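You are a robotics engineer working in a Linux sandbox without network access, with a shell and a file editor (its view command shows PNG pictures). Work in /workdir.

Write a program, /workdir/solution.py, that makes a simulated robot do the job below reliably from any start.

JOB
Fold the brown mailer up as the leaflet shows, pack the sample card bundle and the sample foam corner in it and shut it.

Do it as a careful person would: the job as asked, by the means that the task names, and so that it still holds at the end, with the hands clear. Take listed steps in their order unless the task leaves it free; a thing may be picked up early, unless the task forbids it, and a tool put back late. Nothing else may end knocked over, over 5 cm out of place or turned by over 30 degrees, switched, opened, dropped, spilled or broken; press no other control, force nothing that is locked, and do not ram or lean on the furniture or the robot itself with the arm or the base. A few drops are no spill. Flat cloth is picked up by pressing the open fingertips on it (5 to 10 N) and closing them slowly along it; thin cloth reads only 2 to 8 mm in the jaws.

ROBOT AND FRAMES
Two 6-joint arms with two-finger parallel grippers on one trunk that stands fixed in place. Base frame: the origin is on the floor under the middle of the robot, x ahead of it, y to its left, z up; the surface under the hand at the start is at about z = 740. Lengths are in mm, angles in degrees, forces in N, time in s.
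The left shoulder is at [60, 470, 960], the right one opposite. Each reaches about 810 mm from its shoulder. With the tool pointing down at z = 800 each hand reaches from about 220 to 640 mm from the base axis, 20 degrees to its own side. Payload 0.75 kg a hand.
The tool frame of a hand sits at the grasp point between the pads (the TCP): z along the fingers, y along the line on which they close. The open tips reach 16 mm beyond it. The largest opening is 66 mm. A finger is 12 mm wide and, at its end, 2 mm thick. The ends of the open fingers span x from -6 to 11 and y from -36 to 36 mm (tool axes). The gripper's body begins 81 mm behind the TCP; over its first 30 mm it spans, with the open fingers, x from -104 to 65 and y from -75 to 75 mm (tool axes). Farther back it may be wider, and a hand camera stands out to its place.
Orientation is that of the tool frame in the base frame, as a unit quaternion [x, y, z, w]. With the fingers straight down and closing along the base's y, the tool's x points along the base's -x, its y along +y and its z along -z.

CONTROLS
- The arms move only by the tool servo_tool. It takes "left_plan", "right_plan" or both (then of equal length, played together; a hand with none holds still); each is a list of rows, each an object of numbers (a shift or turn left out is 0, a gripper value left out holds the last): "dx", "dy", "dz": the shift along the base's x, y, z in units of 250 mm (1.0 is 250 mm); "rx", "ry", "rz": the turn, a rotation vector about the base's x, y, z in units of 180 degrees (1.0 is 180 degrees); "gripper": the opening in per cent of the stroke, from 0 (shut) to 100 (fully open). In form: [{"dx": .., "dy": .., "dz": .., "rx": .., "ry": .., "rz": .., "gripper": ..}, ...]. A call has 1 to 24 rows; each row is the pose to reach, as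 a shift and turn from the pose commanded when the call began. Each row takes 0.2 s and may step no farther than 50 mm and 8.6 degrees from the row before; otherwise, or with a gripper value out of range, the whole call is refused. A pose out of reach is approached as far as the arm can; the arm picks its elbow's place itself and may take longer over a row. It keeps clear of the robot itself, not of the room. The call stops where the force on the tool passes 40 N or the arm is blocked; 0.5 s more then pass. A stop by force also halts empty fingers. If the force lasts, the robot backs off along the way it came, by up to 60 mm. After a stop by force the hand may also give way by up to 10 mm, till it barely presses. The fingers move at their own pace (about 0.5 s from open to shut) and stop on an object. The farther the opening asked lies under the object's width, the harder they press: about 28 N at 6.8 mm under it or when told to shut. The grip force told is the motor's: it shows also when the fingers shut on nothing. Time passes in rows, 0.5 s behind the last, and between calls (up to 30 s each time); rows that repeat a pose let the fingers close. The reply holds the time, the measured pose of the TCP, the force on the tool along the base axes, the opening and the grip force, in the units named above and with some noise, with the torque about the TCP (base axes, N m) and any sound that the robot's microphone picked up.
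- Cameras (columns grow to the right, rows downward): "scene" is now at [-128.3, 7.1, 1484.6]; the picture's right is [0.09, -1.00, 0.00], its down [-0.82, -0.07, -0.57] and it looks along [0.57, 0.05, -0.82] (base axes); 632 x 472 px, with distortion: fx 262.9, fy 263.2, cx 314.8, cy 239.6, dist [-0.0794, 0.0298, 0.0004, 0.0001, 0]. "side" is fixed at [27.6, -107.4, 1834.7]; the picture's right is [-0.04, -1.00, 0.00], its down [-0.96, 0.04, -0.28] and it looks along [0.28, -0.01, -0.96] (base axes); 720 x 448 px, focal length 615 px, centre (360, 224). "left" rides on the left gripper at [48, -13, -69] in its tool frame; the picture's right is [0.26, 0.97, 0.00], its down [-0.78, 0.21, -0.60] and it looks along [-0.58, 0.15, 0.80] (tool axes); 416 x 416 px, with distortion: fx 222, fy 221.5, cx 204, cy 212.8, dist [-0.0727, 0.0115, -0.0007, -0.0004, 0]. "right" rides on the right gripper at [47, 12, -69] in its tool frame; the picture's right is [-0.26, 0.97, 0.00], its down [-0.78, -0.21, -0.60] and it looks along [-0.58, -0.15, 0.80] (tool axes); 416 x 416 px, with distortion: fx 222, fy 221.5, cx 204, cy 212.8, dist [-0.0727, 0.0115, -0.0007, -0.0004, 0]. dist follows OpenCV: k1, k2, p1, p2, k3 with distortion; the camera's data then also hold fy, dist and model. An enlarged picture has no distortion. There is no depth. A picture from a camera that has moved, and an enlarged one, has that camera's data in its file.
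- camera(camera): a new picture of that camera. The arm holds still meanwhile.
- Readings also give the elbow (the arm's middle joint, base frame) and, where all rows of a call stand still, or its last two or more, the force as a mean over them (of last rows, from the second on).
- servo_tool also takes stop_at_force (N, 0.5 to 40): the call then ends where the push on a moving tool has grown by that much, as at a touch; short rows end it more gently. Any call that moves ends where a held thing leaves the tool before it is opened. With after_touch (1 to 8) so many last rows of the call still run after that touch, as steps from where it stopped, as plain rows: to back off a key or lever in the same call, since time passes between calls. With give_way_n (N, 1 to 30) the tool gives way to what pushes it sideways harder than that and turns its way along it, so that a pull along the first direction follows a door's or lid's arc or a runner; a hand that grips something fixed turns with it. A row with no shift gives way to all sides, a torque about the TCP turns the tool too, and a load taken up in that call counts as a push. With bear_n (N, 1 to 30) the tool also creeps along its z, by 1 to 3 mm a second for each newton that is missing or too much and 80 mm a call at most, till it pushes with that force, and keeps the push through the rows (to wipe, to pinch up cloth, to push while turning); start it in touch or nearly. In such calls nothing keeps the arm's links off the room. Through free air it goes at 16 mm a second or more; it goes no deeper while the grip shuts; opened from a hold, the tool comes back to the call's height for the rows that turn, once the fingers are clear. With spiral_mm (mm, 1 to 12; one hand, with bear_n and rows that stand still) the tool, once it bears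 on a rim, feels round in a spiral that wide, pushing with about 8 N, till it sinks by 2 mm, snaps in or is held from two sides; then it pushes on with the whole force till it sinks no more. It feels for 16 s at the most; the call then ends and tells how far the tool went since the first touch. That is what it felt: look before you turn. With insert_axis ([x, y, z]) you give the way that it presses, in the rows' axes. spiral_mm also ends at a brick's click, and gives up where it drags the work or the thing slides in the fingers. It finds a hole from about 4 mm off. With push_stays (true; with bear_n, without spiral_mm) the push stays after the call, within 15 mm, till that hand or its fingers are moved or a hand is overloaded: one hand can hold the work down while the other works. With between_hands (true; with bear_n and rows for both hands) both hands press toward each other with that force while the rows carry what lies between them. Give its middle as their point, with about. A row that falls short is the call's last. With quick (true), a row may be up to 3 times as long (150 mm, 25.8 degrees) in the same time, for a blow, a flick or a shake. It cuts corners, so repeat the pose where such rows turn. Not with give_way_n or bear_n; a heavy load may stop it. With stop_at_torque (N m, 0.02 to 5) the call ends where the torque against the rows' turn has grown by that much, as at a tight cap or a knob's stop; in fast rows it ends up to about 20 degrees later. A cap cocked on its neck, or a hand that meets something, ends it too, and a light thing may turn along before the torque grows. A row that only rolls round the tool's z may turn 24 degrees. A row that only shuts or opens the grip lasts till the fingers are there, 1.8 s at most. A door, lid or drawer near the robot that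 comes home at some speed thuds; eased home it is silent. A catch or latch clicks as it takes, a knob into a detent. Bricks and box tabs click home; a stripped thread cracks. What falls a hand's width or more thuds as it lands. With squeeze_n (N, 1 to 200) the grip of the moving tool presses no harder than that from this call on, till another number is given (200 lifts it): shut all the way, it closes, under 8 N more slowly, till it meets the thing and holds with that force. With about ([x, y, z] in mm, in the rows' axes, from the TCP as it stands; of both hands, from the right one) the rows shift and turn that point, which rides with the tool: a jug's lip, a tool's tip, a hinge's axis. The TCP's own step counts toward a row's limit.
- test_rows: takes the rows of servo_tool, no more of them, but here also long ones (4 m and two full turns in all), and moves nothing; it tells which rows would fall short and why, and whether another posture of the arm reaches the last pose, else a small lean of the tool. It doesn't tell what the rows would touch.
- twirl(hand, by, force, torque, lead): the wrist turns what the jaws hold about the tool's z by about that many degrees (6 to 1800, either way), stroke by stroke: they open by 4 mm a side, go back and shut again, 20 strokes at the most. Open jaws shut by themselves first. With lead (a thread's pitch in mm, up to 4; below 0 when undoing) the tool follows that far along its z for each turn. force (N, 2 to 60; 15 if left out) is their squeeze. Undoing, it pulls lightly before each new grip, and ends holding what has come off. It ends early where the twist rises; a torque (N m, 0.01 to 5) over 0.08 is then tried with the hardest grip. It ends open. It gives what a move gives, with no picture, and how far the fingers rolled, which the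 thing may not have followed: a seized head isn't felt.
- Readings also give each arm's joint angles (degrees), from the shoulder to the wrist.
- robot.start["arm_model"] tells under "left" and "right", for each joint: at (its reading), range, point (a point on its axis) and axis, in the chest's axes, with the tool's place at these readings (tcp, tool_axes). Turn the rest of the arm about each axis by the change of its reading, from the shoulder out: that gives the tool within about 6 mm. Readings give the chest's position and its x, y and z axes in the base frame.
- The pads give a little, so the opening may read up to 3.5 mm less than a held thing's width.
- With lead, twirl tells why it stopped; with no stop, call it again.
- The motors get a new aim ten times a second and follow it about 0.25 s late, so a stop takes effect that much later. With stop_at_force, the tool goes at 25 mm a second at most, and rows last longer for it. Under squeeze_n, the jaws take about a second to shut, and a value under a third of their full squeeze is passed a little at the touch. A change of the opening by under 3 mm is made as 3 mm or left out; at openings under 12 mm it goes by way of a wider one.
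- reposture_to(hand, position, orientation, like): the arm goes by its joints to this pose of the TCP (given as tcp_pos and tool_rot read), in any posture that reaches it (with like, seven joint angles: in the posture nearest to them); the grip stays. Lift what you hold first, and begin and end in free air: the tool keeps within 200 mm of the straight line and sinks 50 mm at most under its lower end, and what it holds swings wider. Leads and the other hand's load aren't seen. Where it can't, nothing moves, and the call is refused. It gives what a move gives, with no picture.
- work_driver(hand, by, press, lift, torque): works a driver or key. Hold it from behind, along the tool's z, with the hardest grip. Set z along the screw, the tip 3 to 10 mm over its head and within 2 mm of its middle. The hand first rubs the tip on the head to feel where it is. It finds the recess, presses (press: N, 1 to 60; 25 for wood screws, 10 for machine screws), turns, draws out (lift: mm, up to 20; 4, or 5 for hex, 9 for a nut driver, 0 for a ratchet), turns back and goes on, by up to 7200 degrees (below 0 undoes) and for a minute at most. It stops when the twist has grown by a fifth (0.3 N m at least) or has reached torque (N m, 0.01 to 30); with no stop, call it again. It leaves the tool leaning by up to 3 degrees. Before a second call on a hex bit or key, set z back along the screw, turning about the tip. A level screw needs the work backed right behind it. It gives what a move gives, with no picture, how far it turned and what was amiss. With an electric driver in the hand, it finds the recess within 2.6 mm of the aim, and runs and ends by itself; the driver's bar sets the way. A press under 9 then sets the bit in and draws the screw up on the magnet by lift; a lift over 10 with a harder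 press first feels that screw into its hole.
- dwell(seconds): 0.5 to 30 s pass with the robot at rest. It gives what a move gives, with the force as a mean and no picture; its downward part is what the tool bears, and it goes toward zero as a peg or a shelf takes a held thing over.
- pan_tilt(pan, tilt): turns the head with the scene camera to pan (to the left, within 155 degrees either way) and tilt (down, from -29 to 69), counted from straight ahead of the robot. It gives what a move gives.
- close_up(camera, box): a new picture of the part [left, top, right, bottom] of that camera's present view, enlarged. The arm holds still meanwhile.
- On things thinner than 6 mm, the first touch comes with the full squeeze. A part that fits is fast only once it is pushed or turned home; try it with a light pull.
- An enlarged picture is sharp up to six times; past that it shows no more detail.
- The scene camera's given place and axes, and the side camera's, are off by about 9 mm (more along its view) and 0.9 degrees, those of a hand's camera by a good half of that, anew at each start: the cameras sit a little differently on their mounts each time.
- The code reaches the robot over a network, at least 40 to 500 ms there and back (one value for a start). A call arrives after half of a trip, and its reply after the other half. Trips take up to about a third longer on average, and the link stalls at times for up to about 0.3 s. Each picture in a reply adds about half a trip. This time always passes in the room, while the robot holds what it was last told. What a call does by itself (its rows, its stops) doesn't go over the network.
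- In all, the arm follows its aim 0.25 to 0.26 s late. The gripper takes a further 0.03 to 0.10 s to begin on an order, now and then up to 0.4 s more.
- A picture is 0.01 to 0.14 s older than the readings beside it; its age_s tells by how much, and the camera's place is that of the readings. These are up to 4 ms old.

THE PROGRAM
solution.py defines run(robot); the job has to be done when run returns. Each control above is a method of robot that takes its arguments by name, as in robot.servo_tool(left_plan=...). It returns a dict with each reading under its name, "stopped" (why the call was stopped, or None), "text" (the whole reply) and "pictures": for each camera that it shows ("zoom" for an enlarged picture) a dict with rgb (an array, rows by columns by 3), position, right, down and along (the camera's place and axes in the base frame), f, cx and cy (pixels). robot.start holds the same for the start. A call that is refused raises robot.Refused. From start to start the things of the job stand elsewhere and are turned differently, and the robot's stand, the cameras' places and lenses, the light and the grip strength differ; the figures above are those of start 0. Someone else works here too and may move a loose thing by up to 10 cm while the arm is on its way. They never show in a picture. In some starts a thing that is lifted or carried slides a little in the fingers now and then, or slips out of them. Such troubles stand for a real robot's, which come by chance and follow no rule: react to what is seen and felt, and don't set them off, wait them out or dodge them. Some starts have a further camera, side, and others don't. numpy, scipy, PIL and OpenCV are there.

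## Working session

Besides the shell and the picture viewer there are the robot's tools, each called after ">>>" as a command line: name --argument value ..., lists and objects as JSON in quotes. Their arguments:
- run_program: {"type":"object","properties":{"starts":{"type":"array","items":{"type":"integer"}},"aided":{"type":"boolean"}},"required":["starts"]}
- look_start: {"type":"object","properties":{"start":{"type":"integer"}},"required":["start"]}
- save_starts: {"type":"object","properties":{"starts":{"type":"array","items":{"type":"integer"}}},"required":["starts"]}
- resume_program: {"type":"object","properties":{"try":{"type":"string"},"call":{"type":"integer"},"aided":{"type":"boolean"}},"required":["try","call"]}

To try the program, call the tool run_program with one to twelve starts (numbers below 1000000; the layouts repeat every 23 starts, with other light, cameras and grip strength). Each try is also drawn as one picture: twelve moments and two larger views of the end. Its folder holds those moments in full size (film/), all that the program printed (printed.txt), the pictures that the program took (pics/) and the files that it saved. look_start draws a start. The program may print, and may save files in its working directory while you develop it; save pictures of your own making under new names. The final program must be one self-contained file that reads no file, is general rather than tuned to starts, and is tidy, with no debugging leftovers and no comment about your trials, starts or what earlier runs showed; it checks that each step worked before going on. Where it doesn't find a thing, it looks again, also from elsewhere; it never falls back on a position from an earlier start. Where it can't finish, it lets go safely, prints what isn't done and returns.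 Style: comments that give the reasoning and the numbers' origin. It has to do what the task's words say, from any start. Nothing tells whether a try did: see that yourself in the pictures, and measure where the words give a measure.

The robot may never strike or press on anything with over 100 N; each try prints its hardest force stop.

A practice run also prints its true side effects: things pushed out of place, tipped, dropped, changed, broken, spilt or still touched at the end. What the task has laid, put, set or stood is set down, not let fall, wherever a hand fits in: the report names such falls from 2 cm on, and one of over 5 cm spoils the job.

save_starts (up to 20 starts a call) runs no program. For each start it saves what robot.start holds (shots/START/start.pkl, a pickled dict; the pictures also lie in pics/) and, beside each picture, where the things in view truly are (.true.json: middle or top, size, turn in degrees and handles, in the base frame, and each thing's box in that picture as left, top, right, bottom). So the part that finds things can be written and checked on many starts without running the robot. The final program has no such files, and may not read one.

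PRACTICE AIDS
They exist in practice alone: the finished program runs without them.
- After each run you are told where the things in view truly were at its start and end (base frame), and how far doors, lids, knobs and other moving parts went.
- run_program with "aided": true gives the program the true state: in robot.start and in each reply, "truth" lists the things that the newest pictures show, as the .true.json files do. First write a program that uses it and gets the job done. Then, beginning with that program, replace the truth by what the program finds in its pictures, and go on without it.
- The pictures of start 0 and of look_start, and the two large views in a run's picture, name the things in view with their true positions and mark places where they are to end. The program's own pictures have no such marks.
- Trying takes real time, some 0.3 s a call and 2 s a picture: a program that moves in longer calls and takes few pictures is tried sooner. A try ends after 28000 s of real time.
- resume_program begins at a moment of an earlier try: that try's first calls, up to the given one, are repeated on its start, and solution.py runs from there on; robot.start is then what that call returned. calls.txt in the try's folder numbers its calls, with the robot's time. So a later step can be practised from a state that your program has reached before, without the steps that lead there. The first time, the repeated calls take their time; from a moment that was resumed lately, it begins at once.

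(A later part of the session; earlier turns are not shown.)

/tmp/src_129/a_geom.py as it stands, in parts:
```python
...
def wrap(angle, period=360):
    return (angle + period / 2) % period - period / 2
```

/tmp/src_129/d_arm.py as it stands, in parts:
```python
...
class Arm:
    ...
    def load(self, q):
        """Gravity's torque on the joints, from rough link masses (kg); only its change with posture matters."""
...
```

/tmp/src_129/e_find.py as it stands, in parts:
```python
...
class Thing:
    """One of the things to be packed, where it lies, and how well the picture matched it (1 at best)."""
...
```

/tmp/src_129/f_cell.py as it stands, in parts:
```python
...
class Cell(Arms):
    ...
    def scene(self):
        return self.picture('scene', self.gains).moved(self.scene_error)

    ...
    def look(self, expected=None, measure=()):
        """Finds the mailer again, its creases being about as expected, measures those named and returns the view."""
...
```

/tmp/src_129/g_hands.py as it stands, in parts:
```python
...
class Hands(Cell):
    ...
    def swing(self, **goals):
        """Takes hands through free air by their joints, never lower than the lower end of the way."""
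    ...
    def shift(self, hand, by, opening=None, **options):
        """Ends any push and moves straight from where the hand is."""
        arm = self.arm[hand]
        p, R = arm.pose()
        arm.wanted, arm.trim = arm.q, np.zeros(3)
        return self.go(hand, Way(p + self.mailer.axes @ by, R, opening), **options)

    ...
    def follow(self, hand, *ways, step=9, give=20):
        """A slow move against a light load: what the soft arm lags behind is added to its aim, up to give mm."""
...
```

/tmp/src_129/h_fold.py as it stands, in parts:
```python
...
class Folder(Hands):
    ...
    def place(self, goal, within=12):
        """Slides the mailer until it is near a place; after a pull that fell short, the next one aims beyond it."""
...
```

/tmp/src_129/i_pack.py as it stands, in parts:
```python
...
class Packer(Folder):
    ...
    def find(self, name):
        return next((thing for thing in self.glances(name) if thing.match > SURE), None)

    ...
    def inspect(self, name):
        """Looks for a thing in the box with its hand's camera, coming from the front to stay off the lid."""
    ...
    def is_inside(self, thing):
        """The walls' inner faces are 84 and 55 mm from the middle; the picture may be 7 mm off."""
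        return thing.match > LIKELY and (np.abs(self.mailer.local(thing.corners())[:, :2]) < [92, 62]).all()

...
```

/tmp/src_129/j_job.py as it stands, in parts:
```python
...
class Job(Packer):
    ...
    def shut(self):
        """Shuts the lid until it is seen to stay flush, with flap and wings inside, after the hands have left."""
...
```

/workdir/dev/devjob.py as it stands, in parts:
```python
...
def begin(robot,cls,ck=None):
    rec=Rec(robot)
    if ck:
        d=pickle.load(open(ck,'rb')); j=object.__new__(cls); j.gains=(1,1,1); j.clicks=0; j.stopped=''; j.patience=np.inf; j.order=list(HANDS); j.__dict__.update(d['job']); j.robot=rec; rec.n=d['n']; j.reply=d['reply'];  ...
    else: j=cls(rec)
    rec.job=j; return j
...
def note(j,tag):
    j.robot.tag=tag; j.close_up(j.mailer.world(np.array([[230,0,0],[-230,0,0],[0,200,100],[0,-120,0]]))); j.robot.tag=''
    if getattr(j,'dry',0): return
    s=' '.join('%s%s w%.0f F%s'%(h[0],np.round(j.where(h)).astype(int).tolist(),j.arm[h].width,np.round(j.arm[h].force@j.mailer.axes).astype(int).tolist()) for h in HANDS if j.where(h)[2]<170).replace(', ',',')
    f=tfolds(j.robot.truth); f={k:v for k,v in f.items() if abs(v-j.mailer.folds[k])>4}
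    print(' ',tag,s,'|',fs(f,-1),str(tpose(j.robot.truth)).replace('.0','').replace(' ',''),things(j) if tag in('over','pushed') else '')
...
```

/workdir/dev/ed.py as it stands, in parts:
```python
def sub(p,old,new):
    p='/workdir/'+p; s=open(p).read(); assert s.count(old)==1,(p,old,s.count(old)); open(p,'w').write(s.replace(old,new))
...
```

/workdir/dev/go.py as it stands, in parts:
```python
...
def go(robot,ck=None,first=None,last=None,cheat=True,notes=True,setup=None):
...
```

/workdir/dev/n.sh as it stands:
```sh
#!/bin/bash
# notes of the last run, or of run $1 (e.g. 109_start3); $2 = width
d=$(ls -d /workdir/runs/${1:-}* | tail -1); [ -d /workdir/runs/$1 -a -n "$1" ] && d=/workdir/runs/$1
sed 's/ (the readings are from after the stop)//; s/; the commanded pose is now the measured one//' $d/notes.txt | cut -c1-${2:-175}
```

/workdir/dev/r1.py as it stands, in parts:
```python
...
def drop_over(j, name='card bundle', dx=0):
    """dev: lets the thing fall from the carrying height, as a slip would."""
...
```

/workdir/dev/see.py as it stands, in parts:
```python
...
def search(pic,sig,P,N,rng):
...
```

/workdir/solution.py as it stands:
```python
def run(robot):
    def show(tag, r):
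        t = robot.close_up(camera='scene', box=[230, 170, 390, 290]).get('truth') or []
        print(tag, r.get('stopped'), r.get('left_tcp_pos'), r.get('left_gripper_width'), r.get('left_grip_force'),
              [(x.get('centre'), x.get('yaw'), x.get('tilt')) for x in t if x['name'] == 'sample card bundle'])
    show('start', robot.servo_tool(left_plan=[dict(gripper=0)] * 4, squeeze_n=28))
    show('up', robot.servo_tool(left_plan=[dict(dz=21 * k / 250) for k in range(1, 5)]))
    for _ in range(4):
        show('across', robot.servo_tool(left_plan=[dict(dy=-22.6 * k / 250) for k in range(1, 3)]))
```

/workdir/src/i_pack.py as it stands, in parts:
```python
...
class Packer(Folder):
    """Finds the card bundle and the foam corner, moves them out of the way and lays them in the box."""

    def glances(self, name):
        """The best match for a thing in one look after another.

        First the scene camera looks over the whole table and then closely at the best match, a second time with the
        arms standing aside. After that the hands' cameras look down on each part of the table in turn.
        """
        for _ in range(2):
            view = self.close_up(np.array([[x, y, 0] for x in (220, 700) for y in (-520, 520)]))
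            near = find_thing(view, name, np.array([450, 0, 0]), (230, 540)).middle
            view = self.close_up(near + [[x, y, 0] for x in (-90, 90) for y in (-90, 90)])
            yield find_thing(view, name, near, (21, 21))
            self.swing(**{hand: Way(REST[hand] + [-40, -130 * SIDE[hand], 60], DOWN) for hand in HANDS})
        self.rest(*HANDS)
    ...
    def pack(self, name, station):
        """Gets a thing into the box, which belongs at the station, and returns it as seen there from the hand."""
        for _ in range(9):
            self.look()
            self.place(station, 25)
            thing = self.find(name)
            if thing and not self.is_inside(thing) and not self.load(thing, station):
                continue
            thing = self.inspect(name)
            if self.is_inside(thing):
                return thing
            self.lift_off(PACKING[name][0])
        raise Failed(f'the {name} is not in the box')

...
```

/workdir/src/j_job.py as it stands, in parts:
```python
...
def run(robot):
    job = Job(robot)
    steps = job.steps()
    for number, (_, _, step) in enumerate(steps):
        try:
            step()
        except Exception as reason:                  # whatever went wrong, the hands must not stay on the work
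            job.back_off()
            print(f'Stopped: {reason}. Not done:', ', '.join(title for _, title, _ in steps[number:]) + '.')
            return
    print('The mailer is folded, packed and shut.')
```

```bash
cd /workdir; cat >> dev/r1.py <<'EOF'
def t2(robot, ck, drops, last='packed'):
    def setup(j):
        for name, dx in drops: drop_over(j, name, dx)
    go(robot, ck, 'packed', last, cheat=False, setup=setup)
EOF
printf "import sys; sys.path.insert(0,'/workdir/dev')\nfrom r1 import *\ndef run(robot): t2(robot,'115_start3:left',[('card bundle',-104),('foam corner',100)])\n" > solution.py
```

```text
(no output)
```

>>> resume_program --try "115_start3" --call 535 --aided true

```text
start 3: the program ran to its end; ended at 1369 s after 242 calls; force stops 0; side effects: none; picture: runs/136_start3/film.png
truly, at the start (base frame, mm): brown mailer middle [372.0, 7.0, 741.0], turned -53.0 degrees; sample card bundle middle [593.0, 298.0, 748.0], turned -44.0 degrees; brown mailer inside top [375.0, 9.0, 743.0], turned -53.0 degrees; sample foam corner middle [356.0, -371.0, 748.0], turned -116.0 degrees; brown mailer right front ear middle [372.0, -137.0, 741.0], turned to -0.0 degrees (shut 90.0, open 0.0); brown mailer front wall middle [302.0, -46.0, 741.0], turned to 0.0 degrees (shut 90.0, open 0.0); brown mailer right outer wall middle [448.0, -93.0, 741.0], turned to -0.0 degrees (shut 90.0, open 0.0); brown mailer right wall top middle [469.0, -120.0, 741.0], turned to 0.0 degrees (shut 90.0, open 0.0); brown mailer right inner wall middle [489.0, -148.0, 741.0], turned to 0.0 degrees (shut 90.0, open 0.0); brown mailer left front ear middle [234.0, 46.0, 741.0], turned to -0.0 degrees (shut 90.0, open 0.0); brown mailer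 right back ear middle [511.0, -32.0, 741.0], turned to 0.0 degrees (shut 90.0, open 0.0); brown mailer back wall middle [442.0, 60.0, 741.0], turned to -0.0 degrees (shut 90.0, open 0.0); brown mailer left outer wall middle [297.0, 107.0, 741.0], turned to -0.0 degrees (shut 90.0, open 0.0); brown mailer left wall top middle [276.0, 135.0, 741.0], turned to 0.0 degrees (shut 90.0, open 0.0)
truly, at the end (base frame, mm): brown mailer middle [347.0, 7.0, 741.0], turned -90.0 degrees; sample card bundle middle [349.0, 47.0, 751.0], turned -94.0 degrees; brown mailer inside top [351.0, 7.0, 743.0], turned -90.0 degrees; sample foam corner middle [360.0, -14.0, 751.0], turned 176.0 degrees; brown mailer left lid wing middle [409.0, 112.0, 860.0], turned to -2.4 degrees (shut 90.0, open 0.0); brown mailer right lid wing middle [408.0, -98.0, 860.0], turned to -1.4 degrees (shut 90.0, open 0.0); brown mailer left wall top middle [347.0, 97.0, 804.0], turned to 93.1 degrees (shut 90.0, open 0.0); brown mailer right wall top middle [347.0, -83.0, 804.0], turned to 93.6 degrees (shut 90.0, open 0.0); brown mailer left outer wall middle [347.0, 101.0, 773.0], turned to 89.6 degrees (shut 90.0, open 0.0); brown mailer left inner wall middle [347.0, 94.0, 773.0], turned to 86.2 degrees (shut 90.0, open 0.0); brown mailer right outer wall middle [347.0, -86.0, 773.0], turned to 89.6 degrees (shut 90.0, open 0.0); brown mailer right inner wall middle [347.0, -79.0, 773.0], turned to 85.7 degrees (shut 90.0, open 0.0); brown mailer right back ear middle [379.0, -83.0, 772.0], turned to 89.5 degrees (shut 90.0, open 0.0); brown mailer tuck flap middle [413.0, 7.0, 942.0], turned to 0.1 degrees (shut 90.0, open 0.0); brown mailer lid middle [408.0, 7.0, 859.0], turned to -3.1 degrees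 (shut 90.0, open 0.0); brown mailer front wall middle [290.0, 7.0, 773.0], turned to 89.4 degrees (shut 90.0, open 0.0)
truly, parts that move: brown mailer right front ear turns from 90 (shut) to 0 (open) degrees: -0 at the start, -0 to 90 on the way, 89.5 at the end; brown mailer front wall turns from 90 (shut) to 0 (open) degrees: 0 at the start, 0 to 89.4 on the way, 89.4 at the end; brown mailer right outer wall turns from 90 (shut) to 0 (open) degrees: -0 at the start, -0 to 90.4 on the way, 89.6 at the end; brown mailer right wall top turns from 90 (shut) to 0 (open) degrees: 0 at the start, 0 to 94.7 on the way, 93.6 at the end; brown mailer right inner wall turns from 90 (shut) to 0 (open) degrees: 0 at the start, 0 to 86.2 on the way, 85.7 at the end; brown mailer left front ear turns from 90 (shut) to 0 (open) degrees: -0 at the start, -0 to 90 on the way, 89.5 at the end; brown mailer right back ear turns from 90 (shut) to 0 (open) degrees: 0 at the start, 0 to 90 on the way, 89.5 at the end; brown mailer back wall turns from 90 (shut) to 0 (open) degrees: -0 at the start, -0 to 89.4 on the way, 89.4 at the end
```

```bash
cd /workdir; cp /tmp/solution_129.py solution.py; dev/n.sh 136_start3
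```

```text
    drag (-75, -24, 65) (75, -24, 65)
#545 look 343 9 -89 (-3 +1 +0 t0)  
#546 look 343 9 -89 (-3 +1 +0 t0)  
    load card bundle 10.86
    pick card bundle [ 0. -2.  0.] -1.5 0.94
    gripped 49.2 [-428.3   74.8    3.8]
    down 49.2 [-204.9   -0.3    5.1]
    pick card bundle [0. 0. 0.] 0.74 0.93
    gripped 49.2 [-206.3   -0.4    2.4]
#568 look 343 9 -89 (-3 +1 +0 t0)  
  over l[-126,0,87] w26 F[-1,0,0] | li=85 lt=95 lid=-3 ri=86 rw=-1 [346,8,-89,0]  c[-128, 5, 8] yaw1 t0 f[381, 5, 8] yaw-27 t0
#579 look 343 9 -89 (-3 +1 +0 t0)  
    load card bundle -3.17
    drag (-75, -24, 65) (75, -24, 65)
#591 look 343 -54 -90 (-3 +1 +0 t0)  
    park card bundle 13.33 [370. 360.   0.] 0.28
    pick card bundle [-1. -1.  0.] 0.0 0.92
    gripped 49.2 [-191.6   -1.6    2.7]
    down 49.2 [-417.2   27.7    4.5]
#607 look 343 -54 -90 (-3 +1 +0 t0)  
    drag (-75, -24, 65) (75, -24, 65)
#617 look 342 11 -89 (-3 +2 +0 t0)  
    load card bundle 10.93
    pick card bundle [ 0. -1.  0.] -1.5 0.94
    gripped 49.2 [-352.1   32.2    3.6]
    down 49.2 [-205.7   -2.1    5.2]
    pick card bundle [-2.  0.  0.] 1.0 0.93
    gripped 49.2 [-206.3   -2.3    2.6]
#639 look 342 11 -89 (-3 +2 -0 t0)  
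  over l[-24,-2,88] w49 F[-3,-1,0] | lid=-3 rw=-1 [345,9,-89,0]  c[-23, 5, 94] yaw0 t0 f[382, 8, 8] yaw-27 t0
    down 49.2 [-25.5  -1.2   5.5]
    inspected [-24.8  12.4   0. ] -180.0 0.76
  pushed l[-5,2,13] w0 F[3,2,1] | lid=-3 rw=-1 [345,9,-89,0]  c[-35, 5, 11] yaw-2 t0 f[382, 8, 8] yaw-27 t0
    inspected [-34.8  12.6   0. ] 178.5 0.74
#659 look 342 11 -89 (-3 +1 -0 t0)  
    load foam corner 10.06
    pick foam corner [-2. -1.  0.] 0.0 0.79
    gripped 21.6 [366.1  19.6   3.9]
    down 15.2 [204.    0.4   5.3]
    pick foam corner [1. 0. 0.] -0.5 0.79
    gripped 22.0 [207.3   0.4   2.3]
#682 look 342 11 -89 (-3 +1 +0 t0)  
  over r[112,1,85] w48 F[2,-2,1] | lid=-3 rw=-1 [345,10,-89,0]  c[-35, 4, 11] yaw-2 t0 f[136, -4, 8] yaw-2 t0
#693 look 342 11 -89 (-3 +1 -0 t0)  
    load foam corner -14.51
    drag (-75, -24, 65) (75, -24, 65)
#705 look 341 70 -88 (-3 +1 -0 t0)  
    park foam corner 11.77 [ 370. -320.    0.] 0.28
    pick foam corner [ 1. -3.  0.] 0.0 0.84
    gripped 21.2 [206.5 -32.7   2.9]
    down 15.6 [373.1  32.    2.3]
#726 look 341 70 -88 (-3 +1 -0 t0)  
    drag (-75, -24, 65) (75, -24, 65)
#736 look 344 9 -90 (-3 +1 -0 t0)  
    load foam corner 14.67
    pick foam corner [-4.  1.  0.] 0.0 0.82
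    gripped 21.6 [313.1  37.2   2. ]
    down 15.6 [206.9  -2.3   2.9]
    pick foam corner [-2. -4.  0.] 1.09 0.79
    gripped 22.0 [208.6  -2.2   3.4]
#758 look 344 9 -90 (-3 +1 -0 t0)  
  over r[14,-4,86] w16 F[3,-1,2] | lid=-3 ri=86 rw=-1 [347,8,-90,0]  c[-36, 5, 11] yaw-2 t0 f[37, 13, 91] yaw-90 t0
    down 16.4 [15.1 -3.5  5.5]
    inspected [38.   9.1  0. ] -90.91 0.78
  pushed r[17,1,9] w0 F[3,-2,2] | lid=-3 ri=86 rw=-1 [347,7,-90,0]  c[-38, 5, 11] yaw-4 t0 f[23, 16, 12] yaw-94 t0
    inspected [21. 11.  0.] -95.41 0.75
CK packed 777
```

```bash
cd /workdir/dev; cat > /tmp/e1.py <<'EOF'
from ed import *
sub(I, '''    """Finds the card bundle and the foam corner, moves them out of the way and lays them in the box."""

''', '''    """Finds the card bundle and the foam corner, moves them out of the way and lays them in the box."""

    def __init__(self, robot):
        super().__init__(robot)
        self.fallen = []                 # the things that got into the box by a fall

''')
sub(I, '''        for _ in range(9):
            self.look()
            self.place(station, 25)
            thing = self.find(name)
            if thing and not self.is_inside(thing) and not self.load(thing, station):
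                continue
            thing = self.inspect(name)
            if self.is_inside(thing):
                return thing
''', '''        laid = False
        for _ in range(9):
            self.look()
            self.place(station, 25)
            thing = self.find(name)
            if thing and not self.is_inside(thing):
                laid = self.load(thing, station)
                if not laid:
                    continue
            thing = self.inspect(name)
            if self.is_inside(thing):
                if not laid:
                    self.fallen.append(name)
                return thing
''')
sub(J, '''            return
    print('The mailer is folded, packed and shut.')
''', '''            break
    else:
        print('The mailer is folded, packed and shut.')
    for name in job.fallen:
        print(f'Not as asked: the {name} was not set down, but slipped out of the jaws and fell into the box.')
''')
EOF
PYTHONPATH=.:$PYTHONPATH python3 /tmp/e1.py; sed -i 's/j.clicks=0; j.stopped/j.fallen=[]; j.clicks=0; j.stopped/' devjob.py; cd ..; grep -n "def " src/h_fold.py; sed -n '/def hold_edge/,$p' src/h_fold.py
```

```text
2:def flank(hand):
7:def lid_spot(hand, lid, flap, reach):
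20:    def handles(self, goal):
37:        def merit(pair):
46:    def handle_way(self, mailer, spot, R, lift=0, push=(0, 0, 0)):
52:    def drag(self, goal):
59:        def at(hand, mailer, lift=0, push=(0, 0, 0)):
79:    def place(self, goal, within=12):
92:    def grip_at(self, crease, outward, camera):
96:        def grip(tilt, opening, width=None, inset=0, lift=0, force=0):
103:    def land(self, hand, grip, inset, force, clear=0.8):
112:        def tips():
138:    def first_lift(self, hand, grip, span, tilt, force=21):
162:    def hook_lid(self):
164:        def at(X, angle, lean=44, lift=0):
182:    def fold_back(self):
187:        def at(angle, radius, toward_wrist, X=-56, force=0):
208:    def raise_front(self, hand):
223:    def overfold_front(self, hand):
228:        def at(angle, radius=50, force=0):
242:    def sweep_front_ear(self, hand):
246:        def at(angle, radius=40, z=10, opening=34):
262:    def pinch_front_ear(self, hand):
267:        def at(angle, radius, behind, z=34):
287:    def fold_front_ear(self, hand):
291:    def fold_back_ear(self, hand):
295:        def at(angle, radius=42, up=18, lift=0):
301:        def beside(X, Y, z):
316:    def clamp_ear(self, hand):
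321:        def at(wall, opening, lift=0, force=0):
333:    def raise_side(self, hand, to):
341:        def at(radius, angle, opening=OPEN):
358:    def roll_side(self, hand):
365:        def at(u, z, lean, opening, force=0):
389:    def seat_side(self, hand):
407:        def at(back, lift, force=0):
431:    def hold_edge(self, hand, Y, force):
436:    def hold_wall(self, hand, Y, force):
440:    def turn_wing(self, hand, to, rest):
448:        def at(angle, opening, lid=0, back=0):
470:    def wing_way(self, hand, angle, radius, opening, out=0, lift=0):
477:    def pinch_wing(self, hand):
492:    def release_wing(self, hand):
499:    def lid_way(self, hand, point, lean, opening, front=True, force=0):
505:    def fold_flap(self, hand):
507:        def at(flap, reach=42, lean=0):
521:    def open_lid(self, hand):
523:        def at(lid, clear=0):
536:    def shut_lid(self, hand):
544:        def cradle(lid, flap, reach, back):
    def hold_edge(self, hand, Y, force):
        """Bears on a double wall's outer edge with the flank lying flat, clear of the lid and its wings."""
        s = SIDE[hand]
        self.hold(hand, (s * 87, Y, 69), aim([-3.7 * s, 0, -1], [0, -1, 0]), force)

    def hold_wall(self, hand, Y, force):
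        """Bears on a double wall with the finger's flank; its thin end would cut into the narrow top strip."""
        self.hold(hand, (SIDE[hand] * 75, Y, 65), flank(hand), force)

    def turn_wing(self, hand, to, rest):
        """Grips a wing by its faces, turns it about its crease and lets it back to rest; False if it was not there.

        A mere push on a wing that stands out sideways would fold the lid instead.
        """
        s, wing = SIDE[hand], f'{hand} wing'
        now, lid = self.mailer.folds[wing], self.mailer.folds['lid']

        def at(angle, opening, lid=0, back=0):
            # The fingers lie in the wing's plane and lean out by 30 degrees, which keeps the hand off the flap.
            bent = self.mailer.but({wing: angle, 'lid': lid})
            tip, beside, above = (bent.on(wing, s * x, y) for x, y in ((108, 175), (137, 175), (126, 205)))
            R = aim(tip - above, beside - tip)
            return self.way(tip - back * R[:, 2], R, opening)

        self.swing(**{hand: at(now, 50, lid, 120)})
        self.go(hand, at(now, 50, lid), step=20)
        self.touch(hand, *[at(now, 0, lid)] * 3, steady=True)
        self.note('wing gripped')
        gripped = self.arm[hand].width > 1
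        if gripped:
            parts = np.linspace(0, 1, 9)[1:]
            self.touch(hand, *[at(now + part * (to - now), 0, lid * (1 - part)) for part in parts], turn=6)
            self.note('wing turned')
            self.touch(hand, at(to, 24), at((to + rest) / 2, 34), at(rest, 44), turn=8)
            now, lid = rest, 0
        self.go(hand, at(now, 44, lid), at(now, 44, lid, 90), step=20)
        self.mailer = self.mailer.but({wing: now})
        return gripped

    def wing_way(self, hand, angle, radius, opening, out=0, lift=0):
        """The front fingertip on a circle round the wing's crease, well above the wing's rounded lower edge."""
        s, a = SIDE[hand], np.radians(angle)
        R = aim([-1.8 * s, 0, -1], [s, 0, 0])
        point = [s * (82 + radius * np.cos(a) + out), HALF_Y - radius * np.sin(a), 108 + lift]
        return self.way(point, R, opening, finger(R, [0, -1, 0], opening))

    def pinch_wing(self, hand):
        """One finger takes the wing on round, the other stays behind the lid; True if they then hold the two flat."""
        at = functools.partial(self.wing_way, hand)
        self.swing(**{hand: at(40, 36, 48, 120, 75)})
        self.go(hand, at(40, 36, 48, 10), step=25)
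        self.follow(hand, at(65, 35, 52), at(85, 35, 54))
        self.note('85')
        self.follow(hand, at(108, 36, 54), at(132, 37, 48))
        self.note('132')
        self.arm[hand].trim = self.arm[hand].trim / 2
        self.touch(hand, at(155, 37, 26), *[at(175, 37, 0)] * 3, step=9)
        self.shift(hand, 0 * UP, free=False)
        self.note('pinched')
        return 3.5 < self.arm[hand].width < 12       # two boards read 6 mm

    def release_wing(self, hand):
        """Opens the pinch along the wing's arc, so that the wing springs back gently, to just past a right angle."""
        at = functools.partial(self.wing_way, hand)
        self.arm[hand].trim = np.zeros(3)
        self.touch(hand, at(172, 37, 12), at(150, 40, 32), at(120, 48, 60), at(85, 56, 66, 0, 8), step=14)
        self.go(hand, at(30, 110, 66, 0, 80))

    def lid_way(self, hand, point, lean, opening, front=True, force=0):
        """The front (or back) fingertip at a point; high up the hand leans toward its shoulder to stay in reach."""
        s = SIDE[hand]
        R = aim([-s * np.interp(point[2], [90, 160], [0.2, 0.6]), np.tan(np.radians(lean)), -1], [s, 0, 0])
        return self.way(point, R, opening, finger(R, [0, -1 if front else 1, 0], opening), -force * UP)

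    def fold_flap(self, hand):
        """The shut fingertips lead the flap forward to 118 degrees; the other hand has to steady the lid."""
        def at(flap, reach=42, lean=0):
            return self.lid_way(hand, lid_spot(hand, 3, flap, reach), lean, 0)

        # The flap is 58 mm long, so the fingers pass over it at 75 mm.
        self.swing(**{hand: at(0, 85)})
        self.go(hand, at(-20, 75), at(-28, 46), step=25)
        self.follow(hand, *[at(flap) for flap in (0, 25, 50, 75)])
        self.note('75')
        self.follow(hand, at(97, 40, 5), at(118, 40, 12))
        self.note('118')
        self.arm[hand].trim = np.zeros(3)
        self.touch(hand, at(90), at(60, 46), step=14)
        self.go(hand, at(45, 90))

    def open_lid(self, hand):
        """Pushes a lid that hangs half shut back upright, with the finger's flank under the flap's free edge."""
        def at(lid, clear=0):
            edge = lid_spot(hand, lid, self.mailer.folds['flap'], 58)
            return self.lid_way(hand, edge + [0, -2 - clear, -14], 35, 0)

        lid = self.mailer.folds['lid']
        start = at(lid, 22)
        self.swing(**{hand: Way(start.p + 95 * UP, start.R, 0)})
        self.go(hand, start, step=25)
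        self.follow(hand, *[at(angle) for angle in np.linspace(lid, -9, 6)], step=12, give=10)
        self.note('opened')
        self.shift(hand, [0, -60, 0], step=15, free=False)
        self.shift(hand, [SIDE[hand] * 150, 0, 20])

    def shut_lid(self, hand):
        """The front finger bends the flap and leads the lid down; the back finger then cradles the lid against it.

        The flap's edge passes inside the front wall only if the flap is held at 112 degrees or more until the lid has
        come to 67 degrees. The other hand has to hold the box, and is taken away at the end.
        """
        spot, at = functools.partial(lid_spot, hand), functools.partial(self.lid_way, hand)

        def cradle(lid, flap, reach, back):
            point = spot(lid, flap, reach)
            gap = spot(lid, flap, -back) - point
            return at(point, np.degrees(np.arctan2(gap[2], gap[1])), min(np.linalg.norm(gap), OPEN))

        lid, flap = self.mailer.folds['lid'], self.mailer.folds['flap']
        self.swing(**{hand: at(spot(lid, flap, 42) + 55 * UP, -5, 54)})
        self.go(hand, at(spot(lid, flap - 15, 48), -8, 54), step=25)
        self.follow(hand, at(spot(lid + 3, 85, 40), -10, 54), at(spot(lid + 2, 104, 40), -12, 49))
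        self.note('0/104')
        self.follow(hand, cradle(lid + 4, 112, 39, 30), cradle(max(lid + 4, 22), 113, 38, 33))
        self.note('22/113')
        self.follow(hand, cradle(36, 115, 38, 40), cradle(50, 118, 38, 48))
        self.note('50/118')
        self.follow(hand, cradle(58, 118, 36, 48), cradle(67, 112, 28, 48))
        self.note('67/112')
        # The jaws open only little by little, so that the lid cannot spring up and let the flap out again.
        self.touch(hand, at(spot(72, 0, -44), 3, 50, False, 2), at(spot(80, 0, -40), -5, 56, False, 4))
        self.note('80')
        self.touch(hand, at(spot(90, 0, -38), -5, OPEN, False, 11))
        self.note('90')
        # The other hand leaves first, outward, while this one keeps the box down.
        self.shift(OTHER[hand], [SIDE[hand] * -8, 0, 4], step=4, free=False)
        self.shift(OTHER[hand], [SIDE[hand] * -50, 0, 25], step=15)
        self.note('left')
        self.touch(hand, at(spot(90, 0, -38) + 25 * UP, -5, OPEN, False))
        self.go(hand, at(spot(90, 0, -38) + 110 * UP, -5, OPEN, False))
```

```bash
cd /workdir; cat >> dev/r1.py <<'EOF'
def t3(robot, ck, kind):
    """dev: the first attempt at shutting is botched, with the flap outside the front wall."""
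    def setup(j):
        real = j.shut_lid; n = [0]
        def botched(hand):
            n[0] += 1
            if n[0] > 1: return real(hand)
            spot, at = functools.partial(lid_spot, hand), functools.partial(j.lid_way, hand)
            j.swing(**{hand: at(spot(0, 0, -30) + [0, 30, 110], -5, 0, False)})
            j.go(hand, at(spot(0, 0, -30) + [0, 22, 0], -15, 0, False), step=20)
            j.follow(hand, *[at(spot(a, 0, -30), -15, 0, False) for a in range(5, kind + 1, 10)])
            j.note('botched')
            j.shift(hand, [0, 30, 90], step=10, free=False)
            j.shift(OTHER[hand], [SIDE[hand] * -8, 0, 4], step=4, free=False)
            j.shift(OTHER[hand], [SIDE[hand] * -50, 0, 25], step=15)
        j.shut_lid = botched
    go(robot, ck, 'shut', 'shut', cheat=False, setup=setup)
EOF
printf "import sys; sys.path.insert(0,'/workdir/dev')\nfrom r1 import *\ndef run(robot): t3(robot,'115_start3:wings',85)\n" > solution.py
```

```text
(no output)
```

>>> resume_program --try "115_start3" --call 717 --aided true

```text
start 3: the program ran to its end; ended at 1450 s after 101 calls; force stops 0; side effects: none; picture: runs/137_start3/film.png
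truly, at the start (base frame, mm): brown mailer middle [372.0, 7.0, 741.0], turned -53.0 degrees; sample card bundle middle [593.0, 298.0, 748.0], turned -44.0 degrees; brown mailer inside top [375.0, 9.0, 743.0], turned -53.0 degrees; sample foam corner middle [356.0, -371.0, 748.0], turned -116.0 degrees; brown mailer right front ear middle [372.0, -137.0, 741.0], turned to -0.0 degrees (shut 90.0, open 0.0); brown mailer front wall middle [302.0, -46.0, 741.0], turned to 0.0 degrees (shut 90.0, open 0.0); brown mailer right outer wall middle [448.0, -93.0, 741.0], turned to -0.0 degrees (shut 90.0, open 0.0); brown mailer right wall top middle [469.0, -120.0, 741.0], turned to 0.0 degrees (shut 90.0, open 0.0); brown mailer right inner wall middle [489.0, -148.0, 741.0], turned to 0.0 degrees (shut 90.0, open 0.0); brown mailer left front ear middle [234.0, 46.0, 741.0], turned to -0.0 degrees (shut 90.0, open 0.0); brown mailer right back ear middle [511.0, -32.0, 741.0], turned to 0.0 degrees (shut 90.0, open 0.0); brown mailer back wall middle [442.0, 60.0, 741.0], turned to -0.0 degrees (shut 90.0, open 0.0); brown mailer left outer wall middle [297.0, 107.0, 741.0], turned to -0.0 degrees (shut 90.0, open 0.0); brown mailer left wall top middle [276.0, 135.0, 741.0], turned to 0.0 degrees (shut 90.0, open 0.0)
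truly, at the end (base frame, mm): brown mailer middle [343.0, 8.0, 741.0], turned -89.0 degrees; sample card bundle middle [345.0, 47.0, 751.0], turned -90.0 degrees; brown mailer inside top [347.0, 8.0, 743.0], turned -89.0 degrees; sample foam corner middle [335.0, -27.0, 751.0], turned -90.0 degrees; brown mailer left wall top middle [342.0, 98.0, 804.0], turned to 94.0 degrees (shut 90.0, open 0.0); brown mailer left outer wall middle [342.0, 101.0, 773.0], turned to 89.6 degrees (shut 90.0, open 0.0); brown mailer right wall top middle [344.0, -82.0, 804.0], turned to 94.0 degrees (shut 90.0, open 0.0); brown mailer left front ear middle [310.0, 98.0, 772.0], turned to 89.5 degrees (shut 90.0, open 0.0); brown mailer left inner wall middle [342.0, 94.0, 773.0], turned to 85.4 degrees (shut 90.0, open 0.0); brown mailer left lid wing middle [343.0, 85.0, 780.0], turned to 103.1 degrees (shut 90.0, open 0.0); brown mailer right outer wall middle [344.0, -86.0, 773.0], turned to 89.6 degrees (shut 90.0, open 0.0); brown mailer right front ear middle [312.0, -83.0, 772.0], turned to 89.5 degrees (shut 90.0, open 0.0); brown mailer right inner wall middle [344.0, -79.0, 773.0], turned to 85.4 degrees (shut 90.0, open 0.0); brown mailer right lid wing middle [345.0, -72.0, 779.0], turned to 94.6 degrees (shut 90.0, open 0.0); brown mailer lid middle [343.0, 8.0, 802.0], turned to 91.2 degrees (shut 90.0, open 0.0); brown mailer front wall middle [286.0, 7.0, 773.0], turned to 89.2 degrees (shut 90.0, open 0.0)
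truly, parts that move: brown mailer right front ear turns from 90 (shut) to 0 (open) degrees: -0 at the start, -0 to 89.5 on the way, 89.5 at the end; brown mailer front wall turns from 90 (shut) to 0 (open) degrees: 0 at the start, 0 to 89.6 on the way, 89.2 at the end; brown mailer right outer wall turns from 90 (shut) to 0 (open) degrees: -0 at the start, -0 to 90.1 on the way, 89.6 at the end; brown mailer right wall top turns from 90 (shut) to 0 (open) degrees: 0 at the start, 0 to 95 on the way, 94 at the end; brown mailer right inner wall turns from 90 (shut) to 0 (open) degrees: 0 at the start, 0 to 85.8 on the way, 85.4 at the end; brown mailer left front ear turns from 90 (shut) to 0 (open) degrees: -0 at the start, -0 to 89.5 on the way, 89.5 at the end; brown mailer right back ear turns from 90 (shut) to 0 (open) degrees: 0 at the start, 0 to 0 on the way, 0 at the end; brown mailer back wall turns from 90 (shut) to 0 (open) degrees: -0 at the start, -0 to 91.2 on the way, 91.2 at the end
DONE
```

```bash
cd /workdir; cp /tmp/solution_129.py solution.py; dev/n.sh 137_start3
```

```text
    drag (-75, -24, 65) (75, -24, 65)
#727 look 337 2 -90 (-3 +1 -0 t0)  
  botched l[-87,-9,67] w0 F[3,3,20] r[14,-24,74] w0 F[0,1,3] | li=85 lid=85 ri=85 rt=94 [339,2,-90,0] 
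#748 look 336 8 -90 (-4 +2 +0 t0)  ~ flap=90/55 lid=0/45
    lid 48 50 102 95
    true flap=55 lw=103 lid=45 rw=95
  opened l[-87,-11,67] w0 F[2,1,21] | flap=56 li=85 lid=-10 ri=85 rt=94 [340,7,-89,0] 
#770 look 336 8 -90 (-3 +1 -1 t0)  ~ lid=48/8
    lid 8 50 102 95
    true flap=54 lw=103 lid=8 rw=95
  0/104 l[-88,-9,67] w0 F[3,3,21] r[14,20,151] w50 F[-2,-2,2] | flap=104 li=85 lid=18 ri=85 rt=94 [339,7,-89,0] 
  22/113 l[-88,-10,67] w0 F[2,3,20] r[14,7,139] w42 F[-2,-2,4] | flap=114 li=85 lid=28 ri=85 rt=94 [339,7,-89,0] 
STOP 792 stopped in row 1 (right hand): the held thing left the tool
  50/118 l[-88,-10,67] w0 F[3,2,21] r[13,-14,104] w48 F[-2,-4,2] | flap=108 li=85 lid=54 ri=85 rt=94 [346,8,-89,0] 
STOP 796 stopped in row 1 (right hand): the held thing left the tool
  67/112 l[-88,-9,67] w0 F[-1,0,24] r[18,-22,83] w46 F[-3,1,0] | flap=103 li=85 lid=71 ri=85 [348,9,-88,0] 
  80 l[-88,-9,67] w0 F[-1,1,24] r[21,-30,75] w56 F[2,0,3] | flap=95 li=85 lid=85 ri=85 [348,9,-88,0] 
  90 l[-88,-9,67] w0 F[0,1,24] r[22,-34,67] w66 F[1,3,19] | flap=88 li=85 lid=91 ri=85 [348,9,-88,0] 
  left l[-148,-9,92] w0 F[0,1,-1] r[22,-35,67] w66 F[0,2,19] | flap=88 li=85 lid=91 ri=85 [348,9,-88,0] 
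#815 look 340 9 -90 (-3 +1 -1 t0)  ~ lid=8/91
    lid 86 90 102 95
    true lw=103 lid=91 rw=95
    flush? 0.95
CK shut 818
```

```bash
cd /workdir; cat >> dev/r1.py <<'EOF'
def t4(robot):
    """dev: the first looks fail, so that the head is turned and the hands' cameras search."""
    def setup(j):
        cal = j.calibrate; n = [0]
        def calibrate():
            n[0] += 1
            return n[0] > 2 + (robot.start['head pan, tilt'][0] > 0) and cal()
        j.calibrate = calibrate
        gl = j.glances; done = set()
        def glances(name):
            key = name, bool(j.mailer.boxed); first = key not in done; done.add(key)
            for k, t in enumerate(gl(name)):
                if first and k < 2: scene = t; t = Thing(name, 0, 0, 0, 0.0)
                elif first: print('  hand search', name, k, t.middle - scene.middle, round(wrap(t.yaw - scene.yaw)), round(t.match, 2))
                yield t
        j.glances = glances
    go(robot, cheat=False, setup=setup, notes=False)
EOF
printf "import sys; sys.path.insert(0,'/workdir/dev')\nfrom r1 import *\ndef run(robot): t4(robot)\n" > solution.py
```

```text
(no output)
```

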